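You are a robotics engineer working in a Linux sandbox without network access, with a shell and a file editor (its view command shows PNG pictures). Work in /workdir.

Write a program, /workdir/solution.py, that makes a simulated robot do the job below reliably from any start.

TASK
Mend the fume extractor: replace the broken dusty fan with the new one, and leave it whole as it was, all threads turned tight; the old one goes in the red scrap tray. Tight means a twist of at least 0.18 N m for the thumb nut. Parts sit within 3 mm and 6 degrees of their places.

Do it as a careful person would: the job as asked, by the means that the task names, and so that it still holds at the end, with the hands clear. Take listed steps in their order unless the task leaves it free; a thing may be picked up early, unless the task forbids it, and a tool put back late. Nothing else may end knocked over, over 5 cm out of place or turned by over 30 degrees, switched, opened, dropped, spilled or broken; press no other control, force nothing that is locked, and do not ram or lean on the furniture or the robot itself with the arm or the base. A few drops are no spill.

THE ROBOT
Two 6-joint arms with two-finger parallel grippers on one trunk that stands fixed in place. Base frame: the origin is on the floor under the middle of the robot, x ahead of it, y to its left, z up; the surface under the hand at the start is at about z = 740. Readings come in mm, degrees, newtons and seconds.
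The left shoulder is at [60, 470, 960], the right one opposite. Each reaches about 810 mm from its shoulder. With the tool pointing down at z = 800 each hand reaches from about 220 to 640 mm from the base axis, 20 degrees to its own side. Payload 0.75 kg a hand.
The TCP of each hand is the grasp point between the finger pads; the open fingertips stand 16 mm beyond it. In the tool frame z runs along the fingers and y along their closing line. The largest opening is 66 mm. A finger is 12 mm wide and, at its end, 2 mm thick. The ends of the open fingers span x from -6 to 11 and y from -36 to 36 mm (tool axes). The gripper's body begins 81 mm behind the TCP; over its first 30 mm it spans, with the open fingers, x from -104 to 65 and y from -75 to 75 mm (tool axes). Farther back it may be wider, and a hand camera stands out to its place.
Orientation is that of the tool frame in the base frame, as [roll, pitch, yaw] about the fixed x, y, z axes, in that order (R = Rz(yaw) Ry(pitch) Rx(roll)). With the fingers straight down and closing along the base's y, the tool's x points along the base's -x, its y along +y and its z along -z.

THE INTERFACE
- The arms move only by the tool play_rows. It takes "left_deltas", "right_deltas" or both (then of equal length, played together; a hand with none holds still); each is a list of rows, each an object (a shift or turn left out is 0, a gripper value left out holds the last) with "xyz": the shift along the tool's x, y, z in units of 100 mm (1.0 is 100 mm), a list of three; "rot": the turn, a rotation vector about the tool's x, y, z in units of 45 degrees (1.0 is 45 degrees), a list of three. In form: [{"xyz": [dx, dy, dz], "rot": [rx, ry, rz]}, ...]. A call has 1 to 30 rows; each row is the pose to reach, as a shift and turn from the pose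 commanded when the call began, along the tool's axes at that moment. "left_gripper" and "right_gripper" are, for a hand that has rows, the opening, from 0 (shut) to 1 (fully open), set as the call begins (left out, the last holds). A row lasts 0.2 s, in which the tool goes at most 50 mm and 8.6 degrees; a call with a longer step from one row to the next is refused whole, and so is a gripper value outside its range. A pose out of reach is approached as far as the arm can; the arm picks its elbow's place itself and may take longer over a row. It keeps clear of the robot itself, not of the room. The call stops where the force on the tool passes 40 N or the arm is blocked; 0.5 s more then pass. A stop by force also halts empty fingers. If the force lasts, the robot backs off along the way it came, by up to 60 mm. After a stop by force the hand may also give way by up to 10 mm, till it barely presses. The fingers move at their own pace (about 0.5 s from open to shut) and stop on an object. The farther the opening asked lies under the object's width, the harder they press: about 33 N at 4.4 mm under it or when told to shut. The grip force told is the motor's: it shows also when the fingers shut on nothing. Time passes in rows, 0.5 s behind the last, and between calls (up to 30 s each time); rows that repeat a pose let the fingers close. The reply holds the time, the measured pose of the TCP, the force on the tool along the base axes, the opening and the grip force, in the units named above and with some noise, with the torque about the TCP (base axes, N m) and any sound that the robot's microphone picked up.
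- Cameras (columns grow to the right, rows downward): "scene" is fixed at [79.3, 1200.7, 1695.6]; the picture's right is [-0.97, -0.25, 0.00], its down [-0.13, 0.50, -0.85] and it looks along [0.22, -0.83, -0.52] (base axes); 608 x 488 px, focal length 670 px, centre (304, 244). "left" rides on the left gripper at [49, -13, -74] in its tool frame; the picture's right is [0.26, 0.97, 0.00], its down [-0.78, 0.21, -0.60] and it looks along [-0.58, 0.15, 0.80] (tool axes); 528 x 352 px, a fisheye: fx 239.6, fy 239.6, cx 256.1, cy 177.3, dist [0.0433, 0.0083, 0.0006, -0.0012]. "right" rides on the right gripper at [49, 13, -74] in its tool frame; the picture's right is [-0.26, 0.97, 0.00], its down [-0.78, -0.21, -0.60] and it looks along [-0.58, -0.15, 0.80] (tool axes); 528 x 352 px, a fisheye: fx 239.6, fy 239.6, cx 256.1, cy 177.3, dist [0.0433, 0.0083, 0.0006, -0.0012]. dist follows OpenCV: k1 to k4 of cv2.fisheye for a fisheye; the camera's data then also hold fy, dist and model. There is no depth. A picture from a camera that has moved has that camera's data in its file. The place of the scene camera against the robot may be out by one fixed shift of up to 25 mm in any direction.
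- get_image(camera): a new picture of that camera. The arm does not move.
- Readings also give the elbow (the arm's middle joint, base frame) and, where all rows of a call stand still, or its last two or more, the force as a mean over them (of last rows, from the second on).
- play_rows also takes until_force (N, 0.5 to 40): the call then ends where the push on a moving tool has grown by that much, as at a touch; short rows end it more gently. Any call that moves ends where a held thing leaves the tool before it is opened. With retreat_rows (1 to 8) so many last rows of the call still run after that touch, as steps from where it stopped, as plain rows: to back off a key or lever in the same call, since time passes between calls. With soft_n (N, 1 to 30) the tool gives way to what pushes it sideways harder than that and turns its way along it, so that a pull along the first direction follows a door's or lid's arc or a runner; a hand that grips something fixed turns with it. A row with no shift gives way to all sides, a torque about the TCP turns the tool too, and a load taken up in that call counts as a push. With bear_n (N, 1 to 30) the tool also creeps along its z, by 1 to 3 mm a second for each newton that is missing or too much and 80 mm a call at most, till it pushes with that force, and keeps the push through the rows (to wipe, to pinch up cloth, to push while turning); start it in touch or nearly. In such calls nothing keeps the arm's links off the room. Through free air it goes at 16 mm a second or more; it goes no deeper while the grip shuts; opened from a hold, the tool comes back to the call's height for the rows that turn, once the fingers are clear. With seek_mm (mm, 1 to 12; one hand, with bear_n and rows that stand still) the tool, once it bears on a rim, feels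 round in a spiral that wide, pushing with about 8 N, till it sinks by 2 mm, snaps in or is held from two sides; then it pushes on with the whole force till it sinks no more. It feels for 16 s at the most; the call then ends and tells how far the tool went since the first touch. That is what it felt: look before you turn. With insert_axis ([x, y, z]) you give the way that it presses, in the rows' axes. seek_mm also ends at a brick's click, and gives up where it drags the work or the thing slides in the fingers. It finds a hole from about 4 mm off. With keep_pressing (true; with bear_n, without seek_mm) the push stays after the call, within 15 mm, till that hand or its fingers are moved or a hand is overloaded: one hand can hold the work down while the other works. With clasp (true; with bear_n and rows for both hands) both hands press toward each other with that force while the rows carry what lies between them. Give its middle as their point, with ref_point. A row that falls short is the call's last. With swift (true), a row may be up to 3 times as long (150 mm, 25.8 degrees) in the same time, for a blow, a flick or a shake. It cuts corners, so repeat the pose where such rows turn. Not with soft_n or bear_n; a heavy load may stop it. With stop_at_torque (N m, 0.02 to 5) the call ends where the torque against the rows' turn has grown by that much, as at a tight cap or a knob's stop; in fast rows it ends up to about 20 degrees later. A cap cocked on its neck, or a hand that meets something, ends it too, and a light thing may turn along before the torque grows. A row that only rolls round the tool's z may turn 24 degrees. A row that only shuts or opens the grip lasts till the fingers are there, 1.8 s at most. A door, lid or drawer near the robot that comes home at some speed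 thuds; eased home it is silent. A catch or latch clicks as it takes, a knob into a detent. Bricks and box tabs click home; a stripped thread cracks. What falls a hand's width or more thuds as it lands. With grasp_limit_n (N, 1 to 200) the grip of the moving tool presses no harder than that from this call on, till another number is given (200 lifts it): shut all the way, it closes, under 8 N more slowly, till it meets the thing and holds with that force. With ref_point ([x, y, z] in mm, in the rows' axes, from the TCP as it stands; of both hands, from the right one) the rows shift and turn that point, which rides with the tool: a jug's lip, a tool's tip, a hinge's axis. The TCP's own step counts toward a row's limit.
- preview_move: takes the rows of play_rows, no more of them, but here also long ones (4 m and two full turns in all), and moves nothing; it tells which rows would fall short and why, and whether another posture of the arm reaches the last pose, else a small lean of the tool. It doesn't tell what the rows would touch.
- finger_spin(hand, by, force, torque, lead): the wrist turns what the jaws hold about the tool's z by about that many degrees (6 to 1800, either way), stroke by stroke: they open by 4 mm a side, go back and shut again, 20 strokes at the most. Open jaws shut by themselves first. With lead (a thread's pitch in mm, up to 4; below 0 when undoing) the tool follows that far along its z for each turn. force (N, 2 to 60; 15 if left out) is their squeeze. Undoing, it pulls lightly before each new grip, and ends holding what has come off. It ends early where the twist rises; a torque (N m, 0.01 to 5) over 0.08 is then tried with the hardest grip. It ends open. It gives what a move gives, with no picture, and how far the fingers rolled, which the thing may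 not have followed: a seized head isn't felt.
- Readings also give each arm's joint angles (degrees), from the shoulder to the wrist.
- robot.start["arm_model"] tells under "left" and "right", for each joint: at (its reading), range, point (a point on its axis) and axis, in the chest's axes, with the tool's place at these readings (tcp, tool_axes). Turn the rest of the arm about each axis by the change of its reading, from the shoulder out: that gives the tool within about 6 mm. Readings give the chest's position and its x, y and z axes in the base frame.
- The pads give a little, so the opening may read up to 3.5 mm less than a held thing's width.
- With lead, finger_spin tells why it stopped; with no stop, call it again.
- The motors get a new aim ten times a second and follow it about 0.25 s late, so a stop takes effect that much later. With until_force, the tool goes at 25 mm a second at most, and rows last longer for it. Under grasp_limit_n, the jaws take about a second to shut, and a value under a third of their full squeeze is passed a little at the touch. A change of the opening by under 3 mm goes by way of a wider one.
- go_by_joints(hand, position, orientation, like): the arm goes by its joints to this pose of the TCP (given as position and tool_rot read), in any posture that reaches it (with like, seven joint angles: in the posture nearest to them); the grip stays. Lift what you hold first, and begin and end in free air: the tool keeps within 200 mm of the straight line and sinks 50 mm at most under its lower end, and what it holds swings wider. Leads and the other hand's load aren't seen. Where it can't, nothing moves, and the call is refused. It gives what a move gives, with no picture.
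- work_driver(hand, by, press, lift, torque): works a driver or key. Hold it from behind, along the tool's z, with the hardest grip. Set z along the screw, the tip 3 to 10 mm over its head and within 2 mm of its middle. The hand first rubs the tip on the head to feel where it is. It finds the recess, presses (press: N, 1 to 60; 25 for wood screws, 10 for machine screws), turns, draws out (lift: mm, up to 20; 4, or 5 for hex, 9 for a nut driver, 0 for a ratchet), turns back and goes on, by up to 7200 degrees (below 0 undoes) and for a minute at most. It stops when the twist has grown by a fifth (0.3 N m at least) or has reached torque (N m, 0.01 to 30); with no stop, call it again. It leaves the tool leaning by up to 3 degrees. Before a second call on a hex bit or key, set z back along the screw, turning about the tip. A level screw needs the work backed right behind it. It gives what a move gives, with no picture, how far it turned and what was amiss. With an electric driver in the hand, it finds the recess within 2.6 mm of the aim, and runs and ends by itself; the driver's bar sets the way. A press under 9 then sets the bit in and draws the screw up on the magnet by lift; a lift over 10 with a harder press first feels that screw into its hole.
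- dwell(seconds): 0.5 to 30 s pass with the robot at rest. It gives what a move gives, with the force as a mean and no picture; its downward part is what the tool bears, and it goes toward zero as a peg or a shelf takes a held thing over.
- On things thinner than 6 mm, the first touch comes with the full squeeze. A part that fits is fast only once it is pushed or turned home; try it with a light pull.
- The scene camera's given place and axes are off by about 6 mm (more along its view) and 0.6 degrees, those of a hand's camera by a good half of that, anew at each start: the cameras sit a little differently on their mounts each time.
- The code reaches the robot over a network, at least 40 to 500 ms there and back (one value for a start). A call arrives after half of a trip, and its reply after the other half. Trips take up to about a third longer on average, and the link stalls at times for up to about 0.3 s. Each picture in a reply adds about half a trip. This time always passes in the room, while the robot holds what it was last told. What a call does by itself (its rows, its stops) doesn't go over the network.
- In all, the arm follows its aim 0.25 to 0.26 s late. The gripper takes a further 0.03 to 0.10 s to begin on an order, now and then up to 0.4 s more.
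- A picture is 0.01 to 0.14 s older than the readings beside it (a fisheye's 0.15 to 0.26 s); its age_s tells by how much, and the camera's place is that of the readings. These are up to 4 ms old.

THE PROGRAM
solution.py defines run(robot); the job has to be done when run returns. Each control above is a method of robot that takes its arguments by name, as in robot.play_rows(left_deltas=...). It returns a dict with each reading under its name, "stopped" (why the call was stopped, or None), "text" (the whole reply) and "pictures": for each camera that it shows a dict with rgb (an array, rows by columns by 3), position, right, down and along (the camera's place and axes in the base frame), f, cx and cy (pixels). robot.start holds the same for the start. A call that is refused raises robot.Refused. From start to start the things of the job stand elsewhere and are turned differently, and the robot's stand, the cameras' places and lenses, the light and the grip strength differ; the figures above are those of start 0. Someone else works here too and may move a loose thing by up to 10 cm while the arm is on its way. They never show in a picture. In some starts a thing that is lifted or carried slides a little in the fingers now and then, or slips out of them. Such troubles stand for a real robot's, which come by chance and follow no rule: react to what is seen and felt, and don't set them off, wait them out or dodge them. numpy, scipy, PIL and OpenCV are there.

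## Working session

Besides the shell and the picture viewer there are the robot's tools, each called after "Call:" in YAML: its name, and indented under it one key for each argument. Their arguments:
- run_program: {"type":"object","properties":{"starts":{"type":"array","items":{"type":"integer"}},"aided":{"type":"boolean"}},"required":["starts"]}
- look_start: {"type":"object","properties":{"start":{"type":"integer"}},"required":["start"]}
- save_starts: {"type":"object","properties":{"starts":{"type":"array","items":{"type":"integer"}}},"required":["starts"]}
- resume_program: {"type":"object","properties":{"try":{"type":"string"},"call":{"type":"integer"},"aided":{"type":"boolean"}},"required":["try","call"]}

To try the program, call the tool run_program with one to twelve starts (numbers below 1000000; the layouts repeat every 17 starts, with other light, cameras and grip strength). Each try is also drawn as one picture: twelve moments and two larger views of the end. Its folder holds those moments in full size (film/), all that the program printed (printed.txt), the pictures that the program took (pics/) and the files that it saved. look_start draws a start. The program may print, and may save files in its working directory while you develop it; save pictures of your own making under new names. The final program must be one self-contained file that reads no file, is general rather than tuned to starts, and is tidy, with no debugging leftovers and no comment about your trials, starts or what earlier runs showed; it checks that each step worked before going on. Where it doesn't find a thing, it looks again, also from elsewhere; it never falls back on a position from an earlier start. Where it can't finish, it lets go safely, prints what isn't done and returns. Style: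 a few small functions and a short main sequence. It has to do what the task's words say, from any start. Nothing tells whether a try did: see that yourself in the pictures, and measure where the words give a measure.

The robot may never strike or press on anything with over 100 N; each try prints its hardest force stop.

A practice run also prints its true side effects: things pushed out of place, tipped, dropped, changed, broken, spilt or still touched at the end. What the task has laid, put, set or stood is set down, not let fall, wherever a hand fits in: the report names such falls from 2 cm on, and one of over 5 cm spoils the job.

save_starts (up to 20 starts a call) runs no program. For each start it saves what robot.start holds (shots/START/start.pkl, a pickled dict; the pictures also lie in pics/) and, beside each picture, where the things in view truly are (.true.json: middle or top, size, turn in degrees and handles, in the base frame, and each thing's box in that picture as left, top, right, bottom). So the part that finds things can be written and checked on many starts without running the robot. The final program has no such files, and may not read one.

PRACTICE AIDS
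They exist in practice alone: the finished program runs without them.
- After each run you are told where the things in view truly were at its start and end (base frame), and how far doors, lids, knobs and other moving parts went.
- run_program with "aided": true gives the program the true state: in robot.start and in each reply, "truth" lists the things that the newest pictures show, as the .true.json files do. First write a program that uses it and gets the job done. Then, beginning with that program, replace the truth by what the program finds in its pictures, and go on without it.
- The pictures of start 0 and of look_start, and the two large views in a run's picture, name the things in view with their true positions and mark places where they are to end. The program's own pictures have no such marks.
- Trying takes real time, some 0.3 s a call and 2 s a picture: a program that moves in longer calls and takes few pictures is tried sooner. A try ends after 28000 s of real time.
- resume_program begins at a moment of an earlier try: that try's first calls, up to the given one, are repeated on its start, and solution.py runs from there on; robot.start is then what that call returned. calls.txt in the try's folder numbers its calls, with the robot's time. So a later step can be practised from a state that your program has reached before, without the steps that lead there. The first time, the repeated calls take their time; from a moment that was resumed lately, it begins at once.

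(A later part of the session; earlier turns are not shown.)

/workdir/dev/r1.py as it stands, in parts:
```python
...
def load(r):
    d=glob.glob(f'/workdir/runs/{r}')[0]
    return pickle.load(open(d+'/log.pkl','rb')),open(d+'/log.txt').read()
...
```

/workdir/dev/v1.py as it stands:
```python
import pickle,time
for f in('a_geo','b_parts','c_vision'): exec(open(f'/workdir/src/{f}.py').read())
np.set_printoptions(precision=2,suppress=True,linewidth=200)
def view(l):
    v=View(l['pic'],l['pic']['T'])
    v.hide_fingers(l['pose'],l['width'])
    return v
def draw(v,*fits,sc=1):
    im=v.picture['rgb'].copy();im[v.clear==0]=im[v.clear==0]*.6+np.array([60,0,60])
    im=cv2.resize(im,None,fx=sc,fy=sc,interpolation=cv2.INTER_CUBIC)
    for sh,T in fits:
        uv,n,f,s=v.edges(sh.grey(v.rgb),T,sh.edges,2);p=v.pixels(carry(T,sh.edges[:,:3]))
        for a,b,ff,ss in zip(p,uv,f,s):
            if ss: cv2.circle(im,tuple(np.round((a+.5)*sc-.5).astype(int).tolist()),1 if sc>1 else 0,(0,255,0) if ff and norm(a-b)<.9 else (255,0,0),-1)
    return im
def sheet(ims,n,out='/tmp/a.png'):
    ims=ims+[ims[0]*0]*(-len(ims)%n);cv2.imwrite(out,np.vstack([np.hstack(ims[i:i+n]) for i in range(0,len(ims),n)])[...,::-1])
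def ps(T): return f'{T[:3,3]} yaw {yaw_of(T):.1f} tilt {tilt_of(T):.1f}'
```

```bash
cd /workdir; cat src/e_job.py
```

```text
@dataclass(eq=False)
class Thing:
    name: str
    shape: Shape
    seat: np.ndarray = None     # its place in the extractor
    fitted: bool = False        # whether it is there
    pose: np.ndarray = None     # where it was last seen
    spot: np.ndarray = None     # a free place for it on the table
    grasp: np.ndarray = None    # the tool's pose in its frame, while it is held
    undone: float = 0.0         # of a nut: how many turns it is from tight


class Bench:
    """The arms and what is known of the things on the table."""

    def __init__(self, robot):
        self.right, self.left = Arm(robot, "right"), Arm(robot, "left")
        self.table, self.failures = TABLE, (Trouble, robot.Refused)
        self.housing, self.tray = Thing("extractor", SHUT_HOUSING), Thing("scrap tray", TRAY)
        self.grille, self.filter = Thing("grille", GRILLE, flat(), True), Thing("filter", FILTER, FILTER_SEAT, True)
        self.old_fan, self.new_fan = Thing("old fan", FAN, FAN_SEAT, True), Thing("new fan", NEW_FAN, FAN_SEAT)
        self.drawn = np.zeros(3)    # how far the extractor has been slid from its place
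        self.nuts = [Thing("thumb nut", NUT, stud, True) for stud in STUDS]


# Getting about

def mirrored(arm, x, y, z):
    return flat(x, y if arm.hand == "right" else -y, z) @ DOWN


def safe_pose(bench, T, thing=None):
    """The tool's pose, raised till the fingers and what they hold pass over the extractor."""
    lowest = T[2, 3] - (thing.shape.hold + thing.shape.depth if thing else 18)
    return up(T, max(0, bench.table + SHUT_HOUSING.depth + STUD_HEIGHT + 10 - lowest))


def travel(bench, arm, T, within=3):
    """Goes up, across and down to the pose."""
    if apart(arm.pose, T) > 25 or abs(arm.roll_for(T) - arm.q[5]) > 30:
        for stop in (safe_pose(bench, arm.pose, arm.load), safe_pose(bench, T, arm.load)):
            arm.go(stop, 5, 10 if apart(stop, arm.pose) < 5 else 30)
    arm.go(T, within, 12)


def viewpoint(arm, place, height, swing=0):
    """An upright pose over the place, or as near to that as the arm gets."""
    T = flat(*place[:3, 3] + [0, 0, height], arm.bearing(place))
    poses = (T @ flat(-back, yaw=swing) @ DOWN for back in range(10, 500, 10))
    return next((pose for pose in poses if arm.reaches(pose)), mirrored(arm, *LOOKOUTS[0]))


def stow(bench, arm):
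    arm.go(safe_pose(bench, arm.pose), 5, 10)
    arm.jump(mirrored(arm, 280, -450, 1050))


# Seeing

LOOKOUTS = [(270, -260, 1050), (440, -240, 1050), (440, -470, 1050), (260, -500, 1050), (350, -660, 1050),
            (360, -70, 1050), (240, -20, 1050)]


def sightings(bench, view, thing, places, swing=180, spread=None):
    """The poses at which the view shows the thing, the clearest first, around the places (pose, radius)."""
    twins = [t.pose for t in (bench.old_fan, bench.new_fan, *bench.nuts)
             if t is not thing and t.pose is not None and t.shape.size == thing.shape.size]
    matches = [match for place in places for match in view.matches(thing.shape, *place, swing, spread or thing.shape.spread)]
    note("  see", thing.name, *[f"{T[:3, 3]} {yaw_of(T):.0f} {tilt_of(T):.0f} {q:.2f};" for T, q in sorted(matches, key=lambda m: -m[1])[:2]])  # DEV
    return [pose for pose, quality in sorted(matches, key=lambda match: -match[1])
            if quality > .45 and all(norm((pose - twin)[:3, 3]) > 20 for twin in twins)]


def adopt(thing, poses):
    """Takes the first of the poses for the thing's. Tells whether there was one."""
    if poses:
        thing.pose = level(poses[0]) if tilt_of(poses[0]) < 4 else poses[0]
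    return bool(poses)


def sight(bench, arm, thing, radius=15):
    """Looks for the thing near its last place, from where the hand is. Tells whether it was there."""
    view = arm.look()
    if arm.load:
        (w, h), depth = np.array(arm.load.shape.size) / 2, arm.load.shape.depth
        view.hide(carry(arm.pose @ inv(arm.load.grasp), [(x, y, z) for x in (-w, w) for y in (-h, h) for z in (0, -depth)]))
    return adopt(thing, sightings(bench, view, thing, [(thing.pose, radius)], radius * .8, (8, 8, 3, 2, 2, 5)))


def confirm(bench, arm, thing, pose):
    travel(bench, arm, safe_pose(bench, viewpoint(arm, pose, 110)), 6)
    note("confirm", thing.name, pose)  # DEV
    return adopt(thing, sightings(bench, arm.look(), thing, [(pose, 50)]))


def search(bench, arm, thing):
    """Looks for the thing around its last place and then over the whole table, and checks each find from close by."""
    last, housing = thing.pose, bench.housing.pose
    lookouts, aloft, earlier = [mirrored(arm, *place) for place in LOOKOUTS], [], []
    if last is not None:
        lookouts = [viewpoint(arm, flat(*last[:2, 3], bench.table), 250), *sorted(lookouts, key=lambda T: apart(T, last))]
        if thing.seat is not None and apart(last, housing) < 200:
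            aloft = [(flat(*housing[:2, 3], z, yaw_of(last)), 80)
                     for z in ((housing @ thing.seat)[2, 3], housing[2, 3] + thing.shape.depth)]
    for lookout in lookouts:
        travel(bench, arm, lookout, 6)
        below = flat(*(lookout @ flat(-70))[:2, 3], bench.table + thing.shape.depth, 0 if last is None else yaw_of(last))
        poses = sightings(bench, arm.look(), thing, [(below, 330), *aloft])
        # The nuts printed on the leaflet seem to lie elsewhere from each lookout.
        sure = [T for T in poses if thing.shape is not NUT or any(norm((T - other)[:3, 3]) < 10 for other in earlier)]
        if sure and confirm(bench, arm, thing, sure[0]):
            return
        earlier += poses
    raise Trouble(f"the {thing.name} was not found")


def locate(bench, arm, thing):
    """Measures the thing's pose from just above it, after a search if it isn't where it was."""
    if thing.fitted:
        locate(bench, arm, bench.housing)
        thing.pose = bench.housing.pose @ up(thing.seat, thing.undone * THREAD_PITCH)
        return
    for _ in range(3):
        if thing.pose is not None:
            travel(bench, arm, safe_pose(bench, viewpoint(arm, thing.pose, 60)))
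            if sight(bench, arm, thing):
                return
        search(bench, arm, thing)
    raise Trouble(f"the {thing.name} was not seen clearly")


def calibrate(bench, arm, thing):
    """Finds the joints' offsets from several views of one level thing."""
    height, seen = thing.pose[2, 3], []

    def misfit(x):
        errors = [inv(flat(*x[6:])) @ arm.chain(q + x[:6])[0] @ in_tool for q, in_tool in seen]
        drift = (arm.chain(seen[0][0] + x[:6])[0] - arm.chain(seen[0][0])[0])[:3, 3]
        return np.r_[.1 * x[:6], .3 * (x[8] - height), .2 * drift,
                     np.ravel([np.r_[2 * E[:3, 3], 5 * np.degrees(rotvec(E[:3, :3]))] for E in errors])]

    for back, aside, rise, swing in ((20, 0, 130, 0), (50, -35, 85, -35), (0, 35, 85, 35), (10, 0, 65, 80), (0, 0, 65, -80)):
        place = flat(*thing.pose[:2, 3], height, arm.bearing(thing.pose)) @ flat(-back, aside)
        travel(bench, arm, safe_pose(bench, viewpoint(arm, place, rise, swing)), 6)
        for pose in sightings(bench, arm.look(), thing, [(level(thing.pose), 50)], 15)[:1]:
            seen.append((arm.q, inv(arm.pose) @ pose))
            result = least_squares(misfit, np.r_[arm.offsets, pose[:3, 3], yaw_of(pose)], loss="soft_l1", f_scale=2, max_nfev=15)
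            arm.offsets, thing.pose = result.x[:6], flat(*result.x[6:])
            note("calibrate", result.x, result.cost, abs(result.fun[10:]).max())  # DEV
    if len(seen) < 4 or abs(result.fun[10:]).max() > 8:
        raise Trouble(f"the {thing.name} did not stay in view")


def scan_room(bench, arm, lookouts):
    views = []
    for lookout in lookouts:
        travel(bench, arm, mirrored(arm, *lookout), 6)
        views.append(arm.look())
    room = room_map(views, bench.table)
    for nut in bench.nuts:
        if nut.pose is not None:
            room = np.minimum(room, distances(nut.pose) - 35)
    return room


def best_place(bench, thing, room, cost):
    """The cheapest place with room for the thing and for the hand."""
    need = max(thing.shape.radius, 45)
    cost = np.where(room > need, cost + 4 * np.maximum(0, need + 30 - room), np.inf)
    if cost.min() == np.inf:
        raise Trouble(f"there is no room for the {thing.name}")
    return flat(*GRID[np.unravel_index(cost.argmin(), cost.shape)], bench.table + thing.shape.depth)


def parking_place(bench, arm, thing):
    """A place on the arm's own side for the thing, that leaves room for the larger parts still to come."""
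    room, out, off = scan_room(bench, arm, LOOKOUTS[:5]), distances(arm.shoulder), distances(bench.housing.pose)
    cost = np.where((out > 215) & (out < 520) & (off > 195), off + .5 * out + 3 * np.maximum(0, GRID[..., 1] + 220), np.inf)
    for part in (bench.grille, bench.filter):
        if part.fitted and part.shape.radius > thing.shape.radius:
            room = np.minimum(room, distances(best_place(bench, part, room, cost)) - part.shape.radius - 15)
    return best_place(bench, thing, room, cost)


# Handling

def hold_pose(shape, yaw, lean=0):
    return flat(0, 0, shape.hold - 10, yaw) @ pitch(-lean) @ flat(z=10) @ DOWN


def hits_housing(bench, T, part):
    """Whether the hand would meet the extractor or its studs at this pose, when it holds a part there."""
    T = inv(bench.housing.pose) @ T
    if apart(part, bench.housing.pose) < 75:
        x, _, z = carry(inv(T), [(*stud[:2, 3], STUD_HEIGHT) for stud in STUDS]).T
        return np.any((abs(x) < 26) & (z < -15) | (z < -58))
    x, y, z = carry(T, HAND).T
    return np.any((abs(x) < 78) & (abs(y) < 68) & (z < STUD_HEIGHT + 4))


def plan(bench, arm, thing, goals):
    """The least leaning grasp that serves to take the thing and to put it at one of the goals, and that goal."""
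    def cost(place, grasp):
        T = place @ grasp
        fine = all(arm.reaches(pose, stretch) for pose in (T, safe_pose(bench, T, thing)))
        return arm.roll_for(T) ** 2 if fine and not hits_housing(bench, T, place) else np.inf

    for stretch, lean in product((597, 606), (0, 8, 16, 24, 32)):
        grasps = [hold_pose(thing.shape, yaw, side) for yaw in range(0, 360, thing.shape.grip_step) for side in {lean, -lean}]
        options = [(start + cost(goal, G), G, goal) for G in grasps if (start := cost(thing.pose, G)) < np.inf for goal in goals]
        total, grasp, goal = min(options, key=lambda option: option[0], default=(np.inf, None, None))
        if total < np.inf:
            note("plan", thing.name, stretch, lean, "roll", arm.roll_for(thing.pose @ grasp), arm.roll_for(goal @ grasp), goal)  # DEV
            return grasp, goal
    raise Trouble(f"the {thing.name} is out of reach")


def close_on(arm, thing, T):
    """Goes down to the pose and shuts the fingers, and checks that the thing is between them."""
    arm.go(T, 1.2, 7)
    note("  grip at", (arm.pose - T)[:3, 3], arm.command - arm.q)  # DEV
    if arm.miss(T) > 3:
        raise Trouble(f"the hand did not get to the {thing.name}")
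    arm.grip(0)
    if abs(arm.opening - thing.shape.handle) > 3.5:
        raise Trouble(f"the fingers missed the {thing.name}")
    thing.grasp = inv(thing.pose) @ arm.pose


def take(bench, arm, thing, goals):
    """Picks the thing up. Returns the goal that it was grasped for."""
    arm.grip(thing.shape.handle + 16)
    for _ in range(4):
        expected, (grasp, goal) = thing.pose, plan(bench, arm, thing, goals)
        travel(bench, arm, up(thing.pose @ grasp, 35))
        if not sight(bench, arm, thing):
            locate(bench, arm, thing)
        elif apart(thing.pose, expected) < 12:
            close_on(arm, thing, thing.pose @ grasp)
            arm.load, thing.fitted = thing, False
            arm.move(safe_pose(bench, up(arm.pose, 10), thing), 6)
            return goal
    raise Trouble(f"the {thing.name} did not stay in view")


def feel_load(arm):
    """Measures how the held thing sits in the fingers now."""
    thing, view, best = arm.load, arm.look(), (None, 0)
    for shift, angle in ((s, a) for s in (0, 4, 8) for a in (0, -8, 8, -18, 18)):
        guess = arm.pose @ flat(z=10 + shift) @ pitch(angle) @ flat(z=-10) @ inv(thing.grasp)
        best = max(best, view.fit(thing.shape, guess, (4, 4, 2, 6, 6, 6)), key=lambda match: match[1])
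        if best[1] > .55:
            break
    if best[1] > .35:
        thing.grasp = inv(best[0]) @ arm.pose
    thing.pose = arm.pose @ inv(thing.grasp)
    note("  held", inv(DOWN) @ inv(thing.grasp), best[1])  # DEV


def lower(bench, arm, seat, entry=4, slack=6):
    """Lowers the load onto its seat, which it meets from entry mm above on. It may rest up to slack mm high."""
    thing = arm.load
    for attempt in range(8):
        aim = seat @ flat(yaw=137 * attempt) @ flat(min(2, .5 * attempt)) @ flat(yaw=-137 * attempt)
        travel(bench, arm, up(aim, entry + 12) @ thing.grasp)
        feel_load(arm)
        arm.go(up(aim, entry + 4) @ thing.grasp, slack / 3, 8)
        for height in np.linspace(entry, -3, int(entry / 8) + 2)[1:]:
            arm.move(up(aim, height) @ thing.grasp, 3, False)
            if arm.stopped or (inv(seat) @ arm.pose @ inv(thing.grasp))[2, 3] > max(height, 0) + 4:
                break
        feel_load(arm)
        note("lowered", thing.name, inv(seat) @ thing.pose)  # DEV
        if (inv(seat) @ thing.pose)[2, 3] < slack and tilt_of(thing.pose) < 4 + slack:
            return
        arm.move(up(arm.pose, entry + 12 - (inv(seat) @ thing.pose)[2, 3]), 5)
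    raise Trouble(f"the {thing.name} did not go into its place")


def let_go(arm):
    arm.grip(arm.load.shape.handle + 16)
    arm.move(up(arm.pose, 35), 8)


def recheck(bench, arm, base):
    """On the way with a load, looks past it at the base that it is meant for. Tells whether two looks show it moved."""
    first, height = base.pose, safe_pose(bench, up(arm.pose, -300), arm.load)[2, 3]
    heading = np.degrees(np.arctan2(*(first - arm.pose)[1::-1, 3])) if apart(arm.pose, first) > 100 else arm.bearing(first)
    for rise in (10, 60, 110):
        known = base.pose
        spot = flat(*known[:2, 3], height + rise, heading) @ flat(-arm.load.shape.radius - 90)
        poses = [spot @ flat(yaw=side) @ DOWN for side in (90, -90)]
        travel(bench, arm, min(poses, key=lambda T: abs(arm.roll_for(T))), 6)
        if (sight(bench, arm, base) or sight(bench, arm, base, 120)) and apart(base.pose, known) < 14:
            if apart(base.pose, first) > 14:
                return True
            break
    base.pose = first
    return False


def park(bench, arm, thing):
    """Moves the thing to its spot on the table, and checks it there."""
    lower(bench, arm, take(bench, arm, thing, [thing.spot @ flat(yaw=yaw) for yaw in range(0, 360, 30)]))
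    let_go(arm)
    if not sight(bench, arm, thing):
        raise Trouble(f"the {thing.name} is not where it was put")


def put_in(bench, arm, thing, base, seats, entry, slack):
    """Moves the thing to one of the seats in the base, and checks it there."""
    seat = inv(base.pose) @ take(bench, arm, thing, [base.pose @ seat for seat in seats])
    if recheck(bench, arm, base) and thing.spot is not None:
        raise Trouble(f"the {base.name} was moved")
    lower(bench, arm, base.pose @ seat, entry, slack)
    let_go(arm)
    seen = sight(bench, arm, thing)
    error = inv(base.pose @ seat) @ thing.pose
    note("placed", thing.name, error)  # DEV
    if not seen or norm(error[:3, 3]) > 2 * slack or tilt_of(error) > 4 + slack:
        raise Trouble(f"the {thing.name} does not sit in its place")


def free_hand(bench, arm):
    """Sets down what the hand holds, on its spot if it has one, and draws back."""
    thing = arm.load
    if thing and thing.spot is not None:
        lower(bench, arm, flat(*thing.spot[:3, 3], yaw_of(arm.pose @ inv(thing.grasp))))
    elif thing:
        arm.move(up(arm.pose, bench.table - arm.pose[2, 3]), 5, False, until_force=12)
    arm.grip(thing.shape.handle + 16 if thing else max(arm.opening, FAN.handle + 16))
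    arm.go(safe_pose(bench, arm.pose), 5, 10)


def slide(bench, arm, shift):
    """Slides the shut extractor over the table by the grille's knob."""
    housing = bench.housing
    goal = flat(*shift) @ housing.pose
    for _ in range(4):
        if apart(housing.pose, goal) < 8:
            return
        start, grasp = housing.pose, plan(bench, arm, housing, [goal])[0]
        arm.grip(GRILLE.handle + 16)
        travel(bench, arm, up(start @ grasp, 25))
        if sight(bench, arm, housing):
            close_on(arm, housing, housing.pose @ grasp)
            arm.move(up(goal, 2) @ housing.grasp, 5, False)
            arm.sink()
            housing.pose = level(arm.pose @ inv(housing.grasp))
            bench.drawn += (housing.pose - start)[:3, 3] * [1, 1, 0]
            free_hand(bench, arm)
        locate(bench, arm, housing)
    raise Trouble("the extractor does not slide")


def draw_near(bench, arm):
    """Slides the extractor toward the arm if an upright hand cannot get well to both of its nuts."""
    def stretch(T):
        return max(apart(T @ stud, arm.shoulder) for stud in STUDS)

    def crowding(T):
        return sum(max(0, GRILLE.radius + other.shape.radius - apart(T, other.pose))
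                   for other in (bench.tray, bench.new_fan, *bench.nuts) if other.pose is not None and not other.fitted)

    locate(bench, arm, bench.housing)
    pose = bench.housing.pose
    if stretch(pose) > 570:
        shifts = [flat(x, y) for x in range(-200, 50, 5) for y in range(-200, 50, 5) if stretch(flat(x, y) @ pose) < 545]
        if not shifts:
            raise Trouble("the extractor is out of reach")
        slide(bench, arm, min(shifts, key=lambda S: norm(S[:2, 3]) + 3 * crowding(S @ pose))[:3, 3])


def put_back(bench, arm):
    locate(bench, arm, bench.housing)
    slide(bench, arm, -bench.drawn)


# The thumb nuts

SWEEP = 158     # the wrist's roll to either side


def nut_grasp(bench, arm, nut, roll):
    """The tool's pose on a nut that sits on its stud, with the wrist at this roll."""
    height = (bench.housing.pose @ nut.seat)[2, 3] + THREAD_PITCH * np.clip(nut.undone, 0, THREAD_TURNS)
    return flat(*nut.pose[:2, 3], height) @ hold_pose(NUT, arm.bearing(nut.pose) - roll)


def reach_nut(bench, arm, nut):
    draw_near(bench, arm)
    nut.pose = bench.housing.pose @ up(nut.seat, THREAD_PITCH * max(0, nut.undone))
    arm.grip(NUT.handle + 16)
    travel(bench, arm, up(nut_grasp(bench, arm, nut, 0), 10))


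def stroke(bench, arm, nut, start, angle, **options):
    """Takes the nut anew, with the wrist's roll at start, and turns it by the angle."""
    arm.grip(NUT.handle + 16)
    arm.go(up(nut_grasp(bench, arm, nut, arm.roll_for(arm.pose)), 10), 3, 8)
    arm.spin(start - arm.roll_for(arm.pose))
    if not sight(bench, arm, nut, 8):
        raise Trouble("a thumb nut is not where it was")
    close_on(arm, nut, nut_grasp(bench, arm, nut, start))
    if angle > 0:
        arm.sink()
    arm.spin(angle, **options)
    nut.undone -= (arm.roll_for(arm.pose) - start) / 360
    note("stroke", nut.undone, arm.twist, arm.stopped, arm.pose[:3, 3], arm.command - arm.q)  # DEV


def nut_height(bench, nut):
    return (nut.pose - bench.housing.pose @ nut.seat)[2, 3]


def unscrew(bench, arm, nut):
    """Turns the nut till it has risen off its thread."""
    reach_nut(bench, arm, nut)
    while nut.undone < THREAD_TURNS + 1 or nut_height(bench, nut) < THREAD_PITCH * THREAD_TURNS * .6:
        if nut.undone > 2 * THREAD_TURNS:
            raise Trouble("a thumb nut does not come off")
        stroke(bench, arm, nut, SWEEP, -2 * SWEEP)
    nut.undone = THREAD_TURNS
    free_hand(bench, arm)


def firm_up(bench, arm, nut):
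    """Turns the nut on in small steps. Tells whether it stood the twist, beyond the wrist's own friction."""
    arm.grip(NUT.handle + 16)
    arm.spin(6, 3)
    friction, twists = max(arm.twist, 0), [0, 0]
    stroke(bench, arm, nut, -25, 2)
    for _ in range(12):
        arm.spin(4, 2)
        twists.append(arm.twist - friction)
        note("firm", friction, np.array(twists))  # DEV
        if min(twists[-2:]) > .33 or min(twists[-3:]) > .22:
            return True
    return False


def tighten(bench, arm, nut):
    """Turns the nut down till it sits on the grille and stands the twist."""
    reach_nut(bench, arm, nut)
    for _ in range(2 * THREAD_TURNS):
        stroke(bench, arm, nut, -SWEEP, 2 * SWEEP, rate=23 if nut.undone > 1.4 else 12, stop_at_torque=.25)
        if arm.stopped and firm_up(bench, arm, nut):
            note("tight", nut.undone, nut_height(bench, nut))  # DEV
            if nut_height(bench, nut) < 4 and nut.undone < 1.5:
                nut.undone = 0
                return free_hand(bench, arm)
            stroke(bench, arm, nut, SWEEP, -2 * SWEEP)
    raise Trouble("a thumb nut does not come tight")


# The job

def survey(bench, arm):
    stow(bench, bench.left)
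    arm.jump(mirrored(arm, *LOOKOUTS[0]))
    search(bench, arm, bench.housing)
    bench.housing.pose[2, 3] = TABLE + SHUT_HOUSING.depth
    calibrate(bench, arm, bench.housing)
    bench.table = bench.housing.pose[2, 3] - SHUT_HOUSING.depth
    search(bench, arm, bench.new_fan)
    search(bench, arm, bench.tray)


def lift_out(bench, arm, thing):
    """Takes a part off the extractor and lays it on the table."""
    thing.spot = parking_place(bench, arm, thing)
    note("park", thing.name, thing.spot)  # DEV
    locate(bench, arm, thing)
    park(bench, arm, thing)
    if thing is bench.grille:
        bench.housing.shape = OPEN_HOUSING


def scrap(bench, arm, fan):
    """Brings the fan to the tray, by way of the table if neither hand reaches both the extractor and the tray."""
    tray, left = bench.tray, bench.left

    def stretch(arm):
        return max(apart(thing.pose, arm.shoulder) for thing in (fan, tray))

    stow(bench, left)
    locate(bench, arm, fan)
    if min(stretch(arm), stretch(left)) > (640 if apart(fan.pose, bench.housing.pose) < 75 else 690):
        out = distances(arm.shoulder)
        onward = np.minimum(*(np.maximum(distances(a.shoulder), apart(tray.pose, a.shoulder)) for a in (arm, left)))
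        cost = np.where((out > 215) & (out < 630), 3 * np.maximum(out + 30, onward), np.inf)
        fan.spot = best_place(bench, fan, scan_room(bench, arm, LOOKOUTS[:2] + LOOKOUTS[5:]), cost)
        note("relay", fan.spot)  # DEV
        park(bench, arm, fan)
    if stretch(arm) > max(610, stretch(left) + 20):
        stow(bench, arm)
        arm = left
        calibrate(bench, arm, fan)
    search(bench, arm, tray)
    put_in(bench, arm, fan, tray, [flat(z=-1, yaw=yaw) for yaw in range(0, 360, 90)], 4, 6)
    stow(bench, left)


def fit(bench, arm, thing):
    """Puts a part into its place in the extractor."""
    if thing.spot is None:
        thing.spot = thing.pose
    if thing is bench.grille and apart(thing.pose, bench.housing.pose) < 130:
        park(bench, arm, thing)     # It would hide the extractor.
    if thing in bench.nuts:
        draw_near(bench, arm)
    else:
        locate(bench, arm, bench.housing)
    seats = [up(thing.seat, thing.undone * THREAD_PITCH) @ flat(yaw=yaw) for yaw in range(0, 360, thing.shape.seat_step)]
    put_in(bench, arm, thing, bench.housing, seats, thing.shape.entry, 2.2)
    thing.fitted = True
    if thing is bench.grille:
        bench.housing.shape = SHUT_HOUSING


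def persist(bench, step, *things):
    """Runs a step; after trouble, frees the hands and runs it anew."""
    for attempt in range(6):
        try:
            for arm in (bench.right, bench.left) if attempt else ():
                arm.reset()
                free_hand(bench, arm)
            return step(bench, bench.right, *things)
        except bench.failures as trouble:
            note("TROUBLE", trouble)  # DEV
            last = trouble
    raise last


def give_up(bench):
    """Lowers what a hand still holds till it touches, and lets go."""
    for arm in bench.left, bench.right:
        if arm.load:
            arm.load.spot = None
        with suppress(*bench.failures):
            free_hand(bench, arm)


def run(robot):
    bench = Bench(robot)
    steps = [(survey,)]
    steps += [(step, nut) for nut in bench.nuts for step in (unscrew, lift_out)]
    steps += [(lift_out, bench.grille), (lift_out, bench.filter), (scrap, bench.old_fan)]
    steps += [(fit, bench.new_fan), (fit, bench.filter), (fit, bench.grille)]
    steps += [(step, nut) for nut in bench.nuts for step in (fit, tighten)]
    steps += [(put_back,), (stow,)]
    try:
        while steps:
            note("STEP", steps[0][0].__name__, *(t.name for t in steps[0][1:]))  # DEV
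            persist(bench, *steps[0])
            steps.pop(0)
        print("The extractor is mended.")
    except bench.failures as trouble:
        give_up(bench)
        left = (" ".join([step.__name__.replace("_", " "), *(thing.name for thing in things)]) for step, *things in steps)
        print(f"Stopped: {trouble}. Not done: {', '.join(left)}.")
```

```bash
cd /workdir; ls runs | tail -8; cat dev/sum.sh dev/calls.py dev/pics.py dev/mk.sh; head -60 runs/022_start9/log.txt
```

```text
021_start7
021_start8
021_start9
022_start13
022_start15
022_start16
022_start6
022_start9
#!/bin/bash
# troubles, stuck lowerings and plans of a run
for d in /workdir/runs/$1*; do echo "== $(basename $d) $(cat $d/printed.txt | head -c 100)"; awk '/STEP/{s=$0} /TROUBLE|relay|stopped in row/ && !/torque grew/ {print substr($0,1,130)} /plan/ && !/ 597 0 / {print substr($0,1,60)} /lowered/{split($0,a,"[][]"); split(a[4],b," "); if (b[3]>5) n++} /  go 5/{g++} END{print "   stuck",n+0,"unsettled",g+0}' $d/log.txt | head -${2:-14}; done
import pickle,sys,numpy as np
np.set_printoptions(precision=2,suppress=True,linewidth=220)
import glob
d=glob.glob(f'/workdir/runs/{sys.argv[1]}*')[0]
st,C=pickle.load(open(d+'/calls.pkl','rb'));h=sys.argv[4] if len(sys.argv)>4 else 'right'
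names=sys.argv[5].split(',') if len(sys.argv)>5 else ['housing']
for i in range(int(sys.argv[2]),min(len(C),int(sys.argv[3]))):
    n,r=C[i]
    if h+'_position' not in r: print(i+1,n);continue
    t=[(x['centre'],x['yaw']) for x in r.get('truth',[]) if any(k in x['name'] for k in names) and 'centre' in x] if n=='get_image' else ''
    print(i+1,n[:5],r['time_s'],r[h+'_position'],'q',r[h+'_joint angles'],'F',r[h+'_force'],'M',r[h+'_wrist_torque'],'w',r[h+'_gripper_width'],r.get('stopped') or '',t)
import sys,glob
exec(open('/workdir/dev/v1.py').read())
d=glob.glob(f'/workdir/runs/{sys.argv[1]}*')[0]
L={l['call']:l for l in pickle.load(open(d+'/log.pkl','rb'))}
ims=[]
crop=sys.argv[2]=='c'
for c in sys.argv[3:]:
    im=L[int(c)]['pic']['rgb'].copy()
    if crop: im=cv2.resize(im[100:260,190:380],None,fx=2,fy=2,interpolation=cv2.INTER_CUBIC)
    cv2.putText(im,c,(5,20),0,.6,(255,255,0),2);ims.append(im)
sheet(ims,4 if crop else 3)
#!/bin/bash
# mk.sh trialfile|- [try call]
cd /workdir/src; R=None; [ -n "$3" ] && R="('$2',$3)"
(cat [a-y]_*.py; echo "RESUME=$R"; cat z_dev.py; [ "$1" != - ] && cat ../dev/$1) > ../solution.py; python3 -m py_compile ../solution.py
[0] mount right [1.08 1.73 1.27] 0.96
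[0] mount left [ 2.35 -0.25  1.67] 0.87
[0] STEP survey
[4]   see extractor [387.15 -58.82 821.77] -75 1 0.93; [389.13 -68.12 822.61] -75 1 0.88;
[5] confirm extractor [387.15 -58.82 821.77] yaw -74.8 tilt 0.6
[7]   see extractor [390.31 -59.88 821.36] -75 1 0.90; [387.96 -51.19 821.31] -75 1 0.76;
[10]   see extractor [390.01 -59.81 821.45] -75 1 0.88; [387.62 -51.14 821.44] -75 1 0.76;
[10] calibrate [  0.16  -0.37   0.65  -0.41  -0.79   0.02 391.42 -59.33 821.59 -74.48] 0.01 0.01
[13]   see extractor [390.53 -59.4  821.91] -74 0 0.88; [388.13 -50.68 821.87] -74 0 0.74;
[13] calibrate [  0.21  -0.47   0.83  -0.53  -0.9    1.48 392.   -60.18 821.63 -75.87] 0.50 0.50
[16]   see extractor [391.59 -60.34 821.55] -76 1 0.91; [393.81 -69.06 821.5 ] -76 0 0.80;
[16] calibrate [  0.18  -0.49   0.83  -0.44  -0.76   1.17 391.19 -60.59 821.72 -75.64] 2.40 1.76
[19]   see extractor [391.6  -60.06 821.91] -76 1 0.88; [393.81 -68.74 821.79] -76 1 0.78;
[19] calibrate [  0.16  -0.31   0.73  -0.4   -0.73   1.09 391.24 -60.39 820.68 -75.58] 5.12 1.82
[23]   see extractor [390.25 -59.69 820.62] -76 0 0.80; [388.   -50.98 820.71] -76 0 0.71;
[23] calibrate [  0.17  -0.07   0.24  -0.42  -0.49   0.62 391.73 -59.12 821.03 -75.09] 7.19 1.92
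[26]   see new fan [ 519.5  -306.31  765.89] 19 1 0.58; [ 520.26 -306.46  765.14] 19 1 0.57;
[27] confirm new fan [ 519.5  -306.31  765.89] yaw 18.9 tilt 1.1
[29]   see new fan [ 522.57 -307.53  764.47] 19 1 0.68; [ 517.33 -309.05  763.8 ] 19 3 0.28;
[32]   see scrap tray [417.56  75.26 769.53] -73 0 0.29; [431.1   66.19 769.53] 15 0 0.29;
[35]   see scrap tray [410.4   80.27 769.53] 20 0 0.37; [414.58  70.4  769.53] 21 0 0.34;
[38]   see scrap tray
[41]   see scrap tray
[42]   >> play_rows ['stops so far: 1, the hardest at 40 N', 'stopped in row 8 (right hand): the force on the tool passed its limit at 40 N (the readings are from after the stop); the commanded pose is now the measured one']
[43]   >> go_by_joints ['stops so far: 1, the hardest at 40 N']
[43] TROUBLE the right hand was stopped: stopped in row 8 (right hand): the force on the tool passed its limit at 40 N (the readings are from after the stop); the commanded pose is now the measured one
[44]   >> go_by_joints ['stops so far: 1, the hardest at 40 N']
[45]   >> play_rows ['stops so far: 1, the hardest at 40 N']
[46]   >> go_by_joints ['stops so far: 1, the hardest at 40 N']
[47]   >> play_rows ['stops so far: 1, the hardest at 40 N']
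[48]   >> go_by_joints ['stops so far: 1, the hardest at 40 N']
[49]   >> go_by_joints ['stops so far: 1, the hardest at 40 N']
[50]   >> play_rows ['stops so far: 1, the hardest at 40 N']
[51]   >> dwell ['stops so far: 1, the hardest at 40 N']
[52]   see extractor [392.01 -59.41 820.88] -75 0 0.89; [389.73 -50.71 820.86] -75 0 0.74;
[53]   >> play_rows ['stops so far: 1, the hardest at 40 N']
[53] confirm extractor [392.01 -59.41 820.88] yaw -75.2 tilt 0.3
[54]   >> dwell ['stops so far: 1, the hardest at 40 N']
[55]   see extractor [391.7  -59.29 820.97] -75 0 0.90; [389.43 -50.57 820.89] -75 0 0.78;
[56]   >> play_rows ['stops so far: 1, the hardest at 40 N']
[57]   >> dwell ['stops so far: 1, the hardest at 40 N']
[58]   see extractor [391.87 -59.41 820.97] -75 0 0.88; [389.57 -50.71 820.91] -75 0 0.78;
[58] calibrate [  0.16  -0.32   0.56  -0.41  -0.69   0.   391.38 -59.41 821.57 -74.54] 0.01 0.00
[59]   >> play_rows ['stops so far: 1, the hardest at 40 N']
[60]   >> dwell ['stops so far: 1, the hardest at 40 N']
[61]   see extractor [390.21 -59.79 821.66] -74 0 0.88; [387.83 -51.07 821.62] -74 0 0.72;
[61] calibrate [  0.21  -0.28   0.47  -0.52  -0.66   1.66 392.47 -59.88 821.69 -76.09] 0.51 0.51
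[62]   >> play_rows ['stops so far: 1, the hardest at 40 N']
[63]   >> dwell ['stops so far: 1, the hardest at 40 N']
[64]   see extractor [391.68 -60.   821.57] -76 0 0.92; [393.87 -68.74 821.56] -76 0 0.80;
[64] calibrate [  0.17  -0.25   0.34  -0.44  -0.43   1.06 391.56 -60.   821.98 -75.53] 2.29 1.58
[65]   >> play_rows ['stops so far: 1, the hardest at 40 N']
[66]   >> dwell ['stops so far: 1, the hardest at 40 N']
[67]   see extractor [391.77 -59.49 822.19] -76 1 0.89; [393.99 -68.16 822.03] -76 1 0.79;
[67] calibrate [  0.16  -0.03   0.14  -0.39  -0.33   0.92 391.68 -59.6  821.1  -75.42] 4.85 1.84
[68]   >> play_rows ['stops so far: 1, the hardest at 40 N']
[69]   >> play_rows ['stops so far: 1, the hardest at 40 N']
[70]   >> dwell ['stops so far: 1, the hardest at 40 N']
[71]   see extractor [391.06 -59.07 821.09] -75 0 0.79; [388.78 -50.35 821.16] -75 0 0.71;
[71] calibrate [  0.17   0.18  -0.25  -0.42  -0.15   0.58 392.11 -58.62 821.26 -75.05] 5.98 1.92
```

```bash
cd /workdir; python3 dev/calls.py 022_start9 36 46 right; python3 dev/calls.py 022_start9 36 46 left; python3 dev/pics.py 022_start9 f 32 35 38 41; ls runs/022_start9 runs/022_start9/film
```

```text
37 dwell 67.7 [438.6, -468.6, 1049.9] q [0.1, 4.0, 0.0, 87.0, 0.2, 89.5, -0.5] F [3.4, 1.1, -0.4] M [0.03, -0.12, -0.02] w 65.9  
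38 get_image
39 play_ 72.8 [257.2, -498.3, 1053.6] q [-8.5, -30.5, 0.0, 119.6, 0.4, 90.8, -9.1] F [4.1, -0.3, 1.7] M [-0.03, -0.1, -0.01] w 65.9  
40 dwell 74.0 [256.8, -498.3, 1053.3] q [-8.6, -30.5, 0.0, 119.7, 0.4, 90.8, -9.1] F [3.9, -0.3, 1.6] M [-0.01, -0.07, 0.0] w 65.9  
41 get_image
42 play_ 79.0 [333.5, -623.6, 1054.3] q [-30.0, -8.4, 0.0, 100.6, 1.0, 88.2, -30.2] F [1.8, 3.5, 4.5] M [-0.65, -0.15, -0.1] w 65.9 stopped in row 8 (right hand): the force on the tool passed its limit at 40 N (the readings are from after the stop); the commanded pose is now the measured one 
43 go_by 79.9 [333.4, -623.4, 1053.9] q [-29.9, -8.4, 0.0, 100.7, 1.0, 88.1, -30.3] F [-0.1, 0.3, -0.2] M [0.0, 0.08, -0.05] w 65.9  
44 go_by 80.8 [333.5, -623.4, 1054.0] q [-30.0, -8.4, 0.0, 100.7, 1.0, 88.1, -30.3] F [0.6, 0.1, -0.7] M [-0.08, -0.02, -0.01] w 65.9  
45 play_ 82.2 [333.5, -623.4, 1054.2] q [-30.0, -8.5, 0.0, 100.6, 1.0, 88.1, -30.3] F [1.6, 0.0, -1.0] M [-0.07, -0.03, 0.02] w 65.9  
46 go_by 83.1 [333.5, -623.4, 1054.3] q [-30.0, -8.5, 0.0, 100.6, 1.0, 88.1, -30.3] F [1.1, 0.3, -0.9] M [-0.09, -0.03, 0.02] w 65.9  
37 dwell 67.7 [278.8, 450.0, 1052.6] q [5.3, -26.8, 0.0, 117.2, 0.0, 89.0, 5.5] F [-0.4, 1.1, 0.0] M [0.01, -0.01, 0.0] w 66.1  
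38 get_image
39 play_ 72.8 [279.1, 450.0, 1052.9] q [5.3, -26.8, 0.0, 117.2, 0.0, 89.0, 5.4] F [0.8, 0.0, 0.4] M [-0.01, -0.02, 0.02] w 66.1  
40 dwell 74.0 [279.1, 450.0, 1052.9] q [5.3, -26.9, 0.0, 117.2, 0.0, 89.0, 5.4] F [1.1, -0.7, -0.5] M [-0.02, -0.02, 0.04] w 66.1  
41 get_image
42 play_ 79.0 [279.0, 450.0, 1052.9] q [5.3, -26.9, 0.0, 117.2, 0.0, 89.0, 5.4] F [0.4, -0.2, -0.1] M [0.0, -0.01, 0.02] w 66.1 stopped in row 8 (right hand): the force on the tool passed its limit at 40 N (the readings are from after the stop); the commanded pose is now the measured one 
43 go_by 79.9 [279.0, 450.0, 1053.0] q [5.3, -26.9, 0.0, 117.2, 0.0, 89.0, 5.4] F [0.7, -0.5, -0.7] M [0.01, -0.02, -0.01] w 66.1  
44 go_by 80.8 [279.0, 450.0, 1053.0] q [5.3, -26.9, 0.0, 117.2, 0.0, 89.0, 5.4] F [0.0, -0.3, 0.4] M [0.03, 0.0, -0.01] w 66.1  
45 play_ 82.2 [279.0, 450.0, 1053.0] q [5.3, -26.9, 0.0, 117.2, 0.0, 89.0, 5.4] F [0.4, -0.1, -0.1] M [0.02, 0.01, 0.03] w 66.1  
46 go_by 83.1 [278.1, 449.7, 1053.0] q [5.4, -26.9, 0.0, 117.2, 0.0, 89.2, 5.5] F [-0.5, 0.6, -2.7] M [-0.03, -0.05, -0.01] w 66.1  
runs/022_start9:
calls.pkl
calls.txt
film
film.png
lags.pkl
log.pkl
log.txt
pics
printed.txt
solution.py

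runs/022_start9/film:
00_0s.png
01_24s.png
02_49s.png
03_73s.png
04_98s.png
05_130s.png
06_173s.png
07_222s.png
08_276s.png
09_347s.png
10_429s.png
11_522s.png
```

View /tmp/a.png

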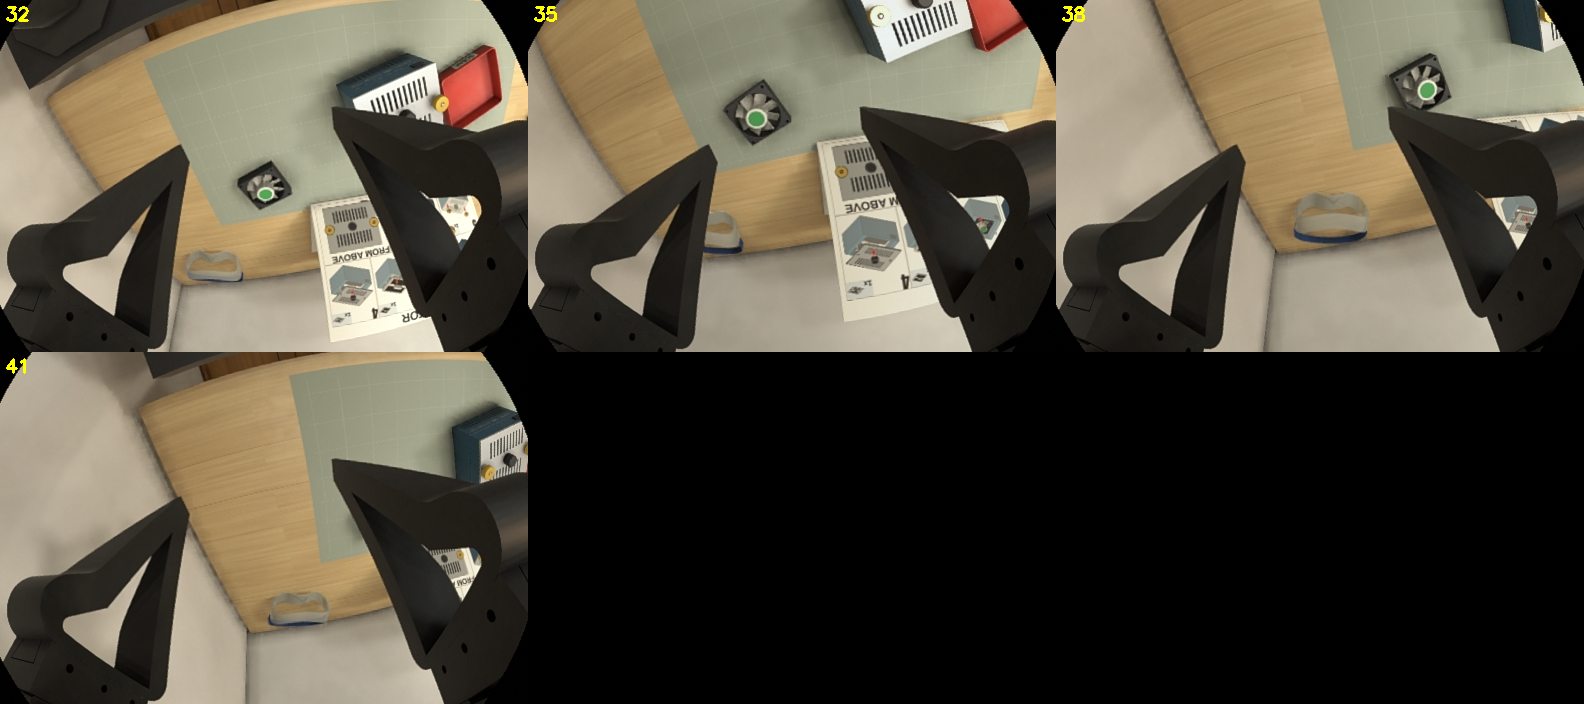

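```bash
cd /workdir; ls shots | head -40; ls shots/0 shots/0/pics; cat dev/v1.py; cat dev/lay.py; cat dev/r1.py
```

```text
0
1
10
11
12
13
14
15
16
2
3
4
5
6
7
8
9
shots/0:
pics
start.pkl

shots/0/pics:
000_left.json
000_left.png
000_left.true.json
000_right.json
000_right.png
000_right.true.json
000_scene.json
000_scene.png
000_scene.true.json
import pickle,time
for f in('a_geo','b_parts','c_vision'): exec(open(f'/workdir/src/{f}.py').read())
np.set_printoptions(precision=2,suppress=True,linewidth=200)
def view(l):
    v=View(l['pic'],l['pic']['T'])
    v.hide_fingers(l['pose'],l['width'])
    return v
def draw(v,*fits,sc=1):
    im=v.picture['rgb'].copy();im[v.clear==0]=im[v.clear==0]*.6+np.array([60,0,60])
    im=cv2.resize(im,None,fx=sc,fy=sc,interpolation=cv2.INTER_CUBIC)
    for sh,T in fits:
        uv,n,f,s=v.edges(sh.grey(v.rgb),T,sh.edges,2);p=v.pixels(carry(T,sh.edges[:,:3]))
        for a,b,ff,ss in zip(p,uv,f,s):
            if ss: cv2.circle(im,tuple(np.round((a+.5)*sc-.5).astype(int).tolist()),1 if sc>1 else 0,(0,255,0) if ff and norm(a-b)<.9 else (255,0,0),-1)
    return im
def sheet(ims,n,out='/tmp/a.png'):
    ims=ims+[ims[0]*0]*(-len(ims)%n);cv2.imwrite(out,np.vstack([np.hstack(ims[i:i+n]) for i in range(0,len(ims),n)])[...,::-1])
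def ps(T): return f'{T[:3,3]} yaw {yaw_of(T):.1f} tilt {tilt_of(T):.1f}'
import json,numpy as np,cv2
def layout(s):
    th={}
    for c in ['scene','left','right']:
        for t in json.load(open(f'/workdir/shots/{s%17}/pics/000_{c}.true.json'))['things']: th[t['name']]=t
    return th
if __name__=='__main__':
  ims=[]
  for s in range(17):
    th=layout(s);im=np.full((480,290,3),255,np.uint8)
    P=lambda x,y:(int((x-100)/2.4),int((450-y)/2.4))
    for y,c in((-470,(0,0,255)),(470,(255,0,0))):
        for r in(585,685): cv2.circle(im,P(60,y),int(r/2.4),c,1)
    for n,t in th.items():
        if 'centre' in t and 'size' in t:
            a=np.radians(t['yaw']);R=np.array([[np.cos(a),-np.sin(a)],[np.sin(a),np.cos(a)]]);w,h=t['size'][:2]
            pts=[P(*(R@[i*w/2,j*h/2]+t['centre'][:2])) for i,j in((1,1),(1,-1),(-1,-1),(-1,1))]
            cv2.polylines(im,[np.array(pts)],True,(0,0,200) if 'tray' in n else (0,0,0),1)
    cv2.putText(im,str(s),(3,20),0,.7,(0,0,0),2);cv2.rectangle(im,(0,0),(289,479),(0,0,0));ims.append(im)
    d=lambda n,y:int(np.hypot(th[n]['centre'][0]-60,th[n]['centre'][1]-y)) if n in th else 0
    print(s,'housing R,L',d('extractor housing',-470),d('extractor housing',470),'tray R,L',d('red scrap tray',-470),d('red scrap tray',470),'fan R',d('new fan',-470))
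  ims.append(ims[0]*0);cv2.imwrite('/tmp/a.png',np.vstack([np.hstack(ims[i:i+6]) for i in(0,6,12)]))
import sys,glob
exec(open('/workdir/dev/v1.py').read())
def load(r):
    d=glob.glob(f'/workdir/runs/{r}')[0]
    return pickle.load(open(d+'/log.pkl','rb')),open(d+'/log.txt').read()
def show(views,z,sc=3):
    acc=np.zeros(GRID.shape[:2]+(3,));n=np.zeros(GRID.shape[:2])
    for v in views:
        rgb,_=v.from_above(GRID,z);c,_=v.clutter(GRID,z);acc+=rgb*c[...,None];n+=c
    im=np.uint8(acc/np.maximum(n,1)[...,None]);room=room_map(views,z)
    cl=np.any([v.clutter(GRID,z)[1] for v in views],0)
    b=im.copy();b[cl]=(255,0,0);b[room>45]=(0,120,0);b[room>77]=(0,200,0);b[room>102]=(0,255,255)
    return cv2.resize(np.vstack([im[::-1,::-1],b[::-1,::-1]]),None,fx=sc,fy=sc,interpolation=cv2.INTER_NEAREST)
if __name__=='__main__':
  ims=[]
  for a in sys.argv[1:]:
    r,c,k=a.split(':');L,_=load(r);L=[l for l in L if l['call']<=int(c)][-int(k):]
    ims.append(show([view(l) for l in L],740,2))
  sheet(ims,3)
```

```bash
cd /workdir; python3 - <<'E'
import cv2,numpy as np
ims=[]
for s in range(17):
    im=cv2.imread(f'shots/{s}/pics/000_scene.png');im=cv2.resize(im,None,fx=.62,fy=.62,interpolation=cv2.INTER_AREA);cv2.putText(im,str(s),(5,25),0,.9,(0,255,255),2);ims.append(im)
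ims+= [ims[0]*0]*3
cv2.imwrite('/tmp/a.png',np.vstack([np.hstack(ims[i:i+5]) for i in range(0,20,5)]))
E
python3 -c "
import json
for s in (0,9):
  d=json.load(open(f'/workdir/shots/{s}/pics/000_scene.true.json'))
  print(d.keys())
  for t in d['things']: print({k:v for k,v in t.items() if k not in('box',)})
"
```

```text
dict_keys(['time_s', 'things'])
{'name': 'extractor housing', 'centre': [449.0, -167.0, 789.0], 'size': [142.0, 122.0, 98.0], 'yaw': -81.0, 'tilt': 0, 'foot_top_z': [740.0, 838.0]}
{'name': 'new fan', 'centre': [275.0, -235.0, 758.0], 'size': [80.0, 80.0, 37.0], 'yaw': 161.0, 'tilt': 0, 'foot_top_z': [740.0, 777.0]}
{'name': 'carbon filter', 'centre': [449.0, -167.0, 805.0], 'size': [104.0, 104.0, 24.0], 'yaw': -81.0, 'tilt': 0, 'foot_top_z': [793.0, 816.0]}
{'name': 'extractor grille', 'centre': [449.0, -167.0, 828.0], 'size': [142.0, 122.0, 21.0], 'yaw': -81.0, 'tilt': 0, 'foot_top_z': [818.0, 839.0]}
{'name': 'thumb nut', 'centre': [439.0, -105.0, 829.0], 'size': [26.0, 25.0, 15.0], 'yaw': -81.0, 'tilt': 0, 'foot_top_z': [822.0, 837.0]}
{'name': 'thumb nut', 'centre': [458.0, -228.0, 829.0], 'size': [26.0, 25.0, 15.0], 'yaw': -81.0, 'tilt': 0, 'foot_top_z': [822.0, 837.0]}
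{'name': 'scrap', 'top': [375.0, 46.0, 744.0], 'size': [144.0, 124.0], 'yaw': -95.0}
{'name': 'red scrap tray', 'centre': [375.0, 46.0, 755.0], 'size': [150.0, 130.0, 30.0], 'yaw': -95.0, 'tilt': 0, 'foot_top_z': [740.0, 770.0]}
{'name': 'leaflet', 'centre': [657.0, -20.0, 873.0], 'size': [420.0, 193.0, 265.0], 'yaw': -97.0, 'tilt': 0, 'foot_top_z': [740.0, 1005.0]}
{'name': 'green plug', 'centre': [384.0, 396.0, 746.0], 'size': [12.0, 12.0, 52.0], 'yaw': -90.0, 'tilt': 90, 'foot_top_z': [739.0, 753.0]}
dict_keys(['time_s', 'things'])
{'name': 'extractor housing', 'centre': [391.0, -60.0, 789.0], 'size': [142.0, 122.0, 98.0], 'yaw': -75.0, 'tilt': 0, 'foot_top_z': [740.0, 838.0]}
{'name': 'new fan', 'centre': [522.0, -307.0, 758.0], 'size': [80.0, 80.0, 37.0], 'yaw': -161.0, 'tilt': 0, 'foot_top_z': [740.0, 777.0]}
{'name': 'carbon filter', 'centre': [391.0, -60.0, 805.0], 'size': [104.0, 104.0, 24.0], 'yaw': -75.0, 'tilt': 0, 'foot_top_z': [793.0, 816.0]}
{'name': 'extractor grille', 'centre': [391.0, -60.0, 828.0], 'size': [142.0, 122.0, 21.0], 'yaw': -75.0, 'tilt': 0, 'foot_top_z': [818.0, 839.0]}
{'name': 'thumb nut', 'centre': [375.0, 0.0, 829.0], 'size': [26.0, 25.0, 15.0], 'yaw': -75.0, 'tilt': 0, 'foot_top_z': [822.0, 837.0]}
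{'name': 'thumb nut', 'centre': [407.0, -119.0, 829.0], 'size': [26.0, 25.0, 15.0], 'yaw': -75.0, 'tilt': 0, 'foot_top_z': [822.0, 837.0]}
{'name': 'scrap', 'top': [395.0, 143.0, 744.0], 'size': [144.0, 124.0], 'yaw': -66.0}
{'name': 'red scrap tray', 'centre': [395.0, 143.0, 755.0], 'size': [150.0, 130.0, 30.0], 'yaw': -66.0, 'tilt': 0, 'foot_top_z': [740.0, 770.0]}
{'name': 'leaflet', 'centre': [716.0, -21.0, 873.0], 'size': [420.0, 193.0, 265.0], 'yaw': -94.0, 'tilt': 0, 'foot_top_z': [740.0, 1005.0]}
```

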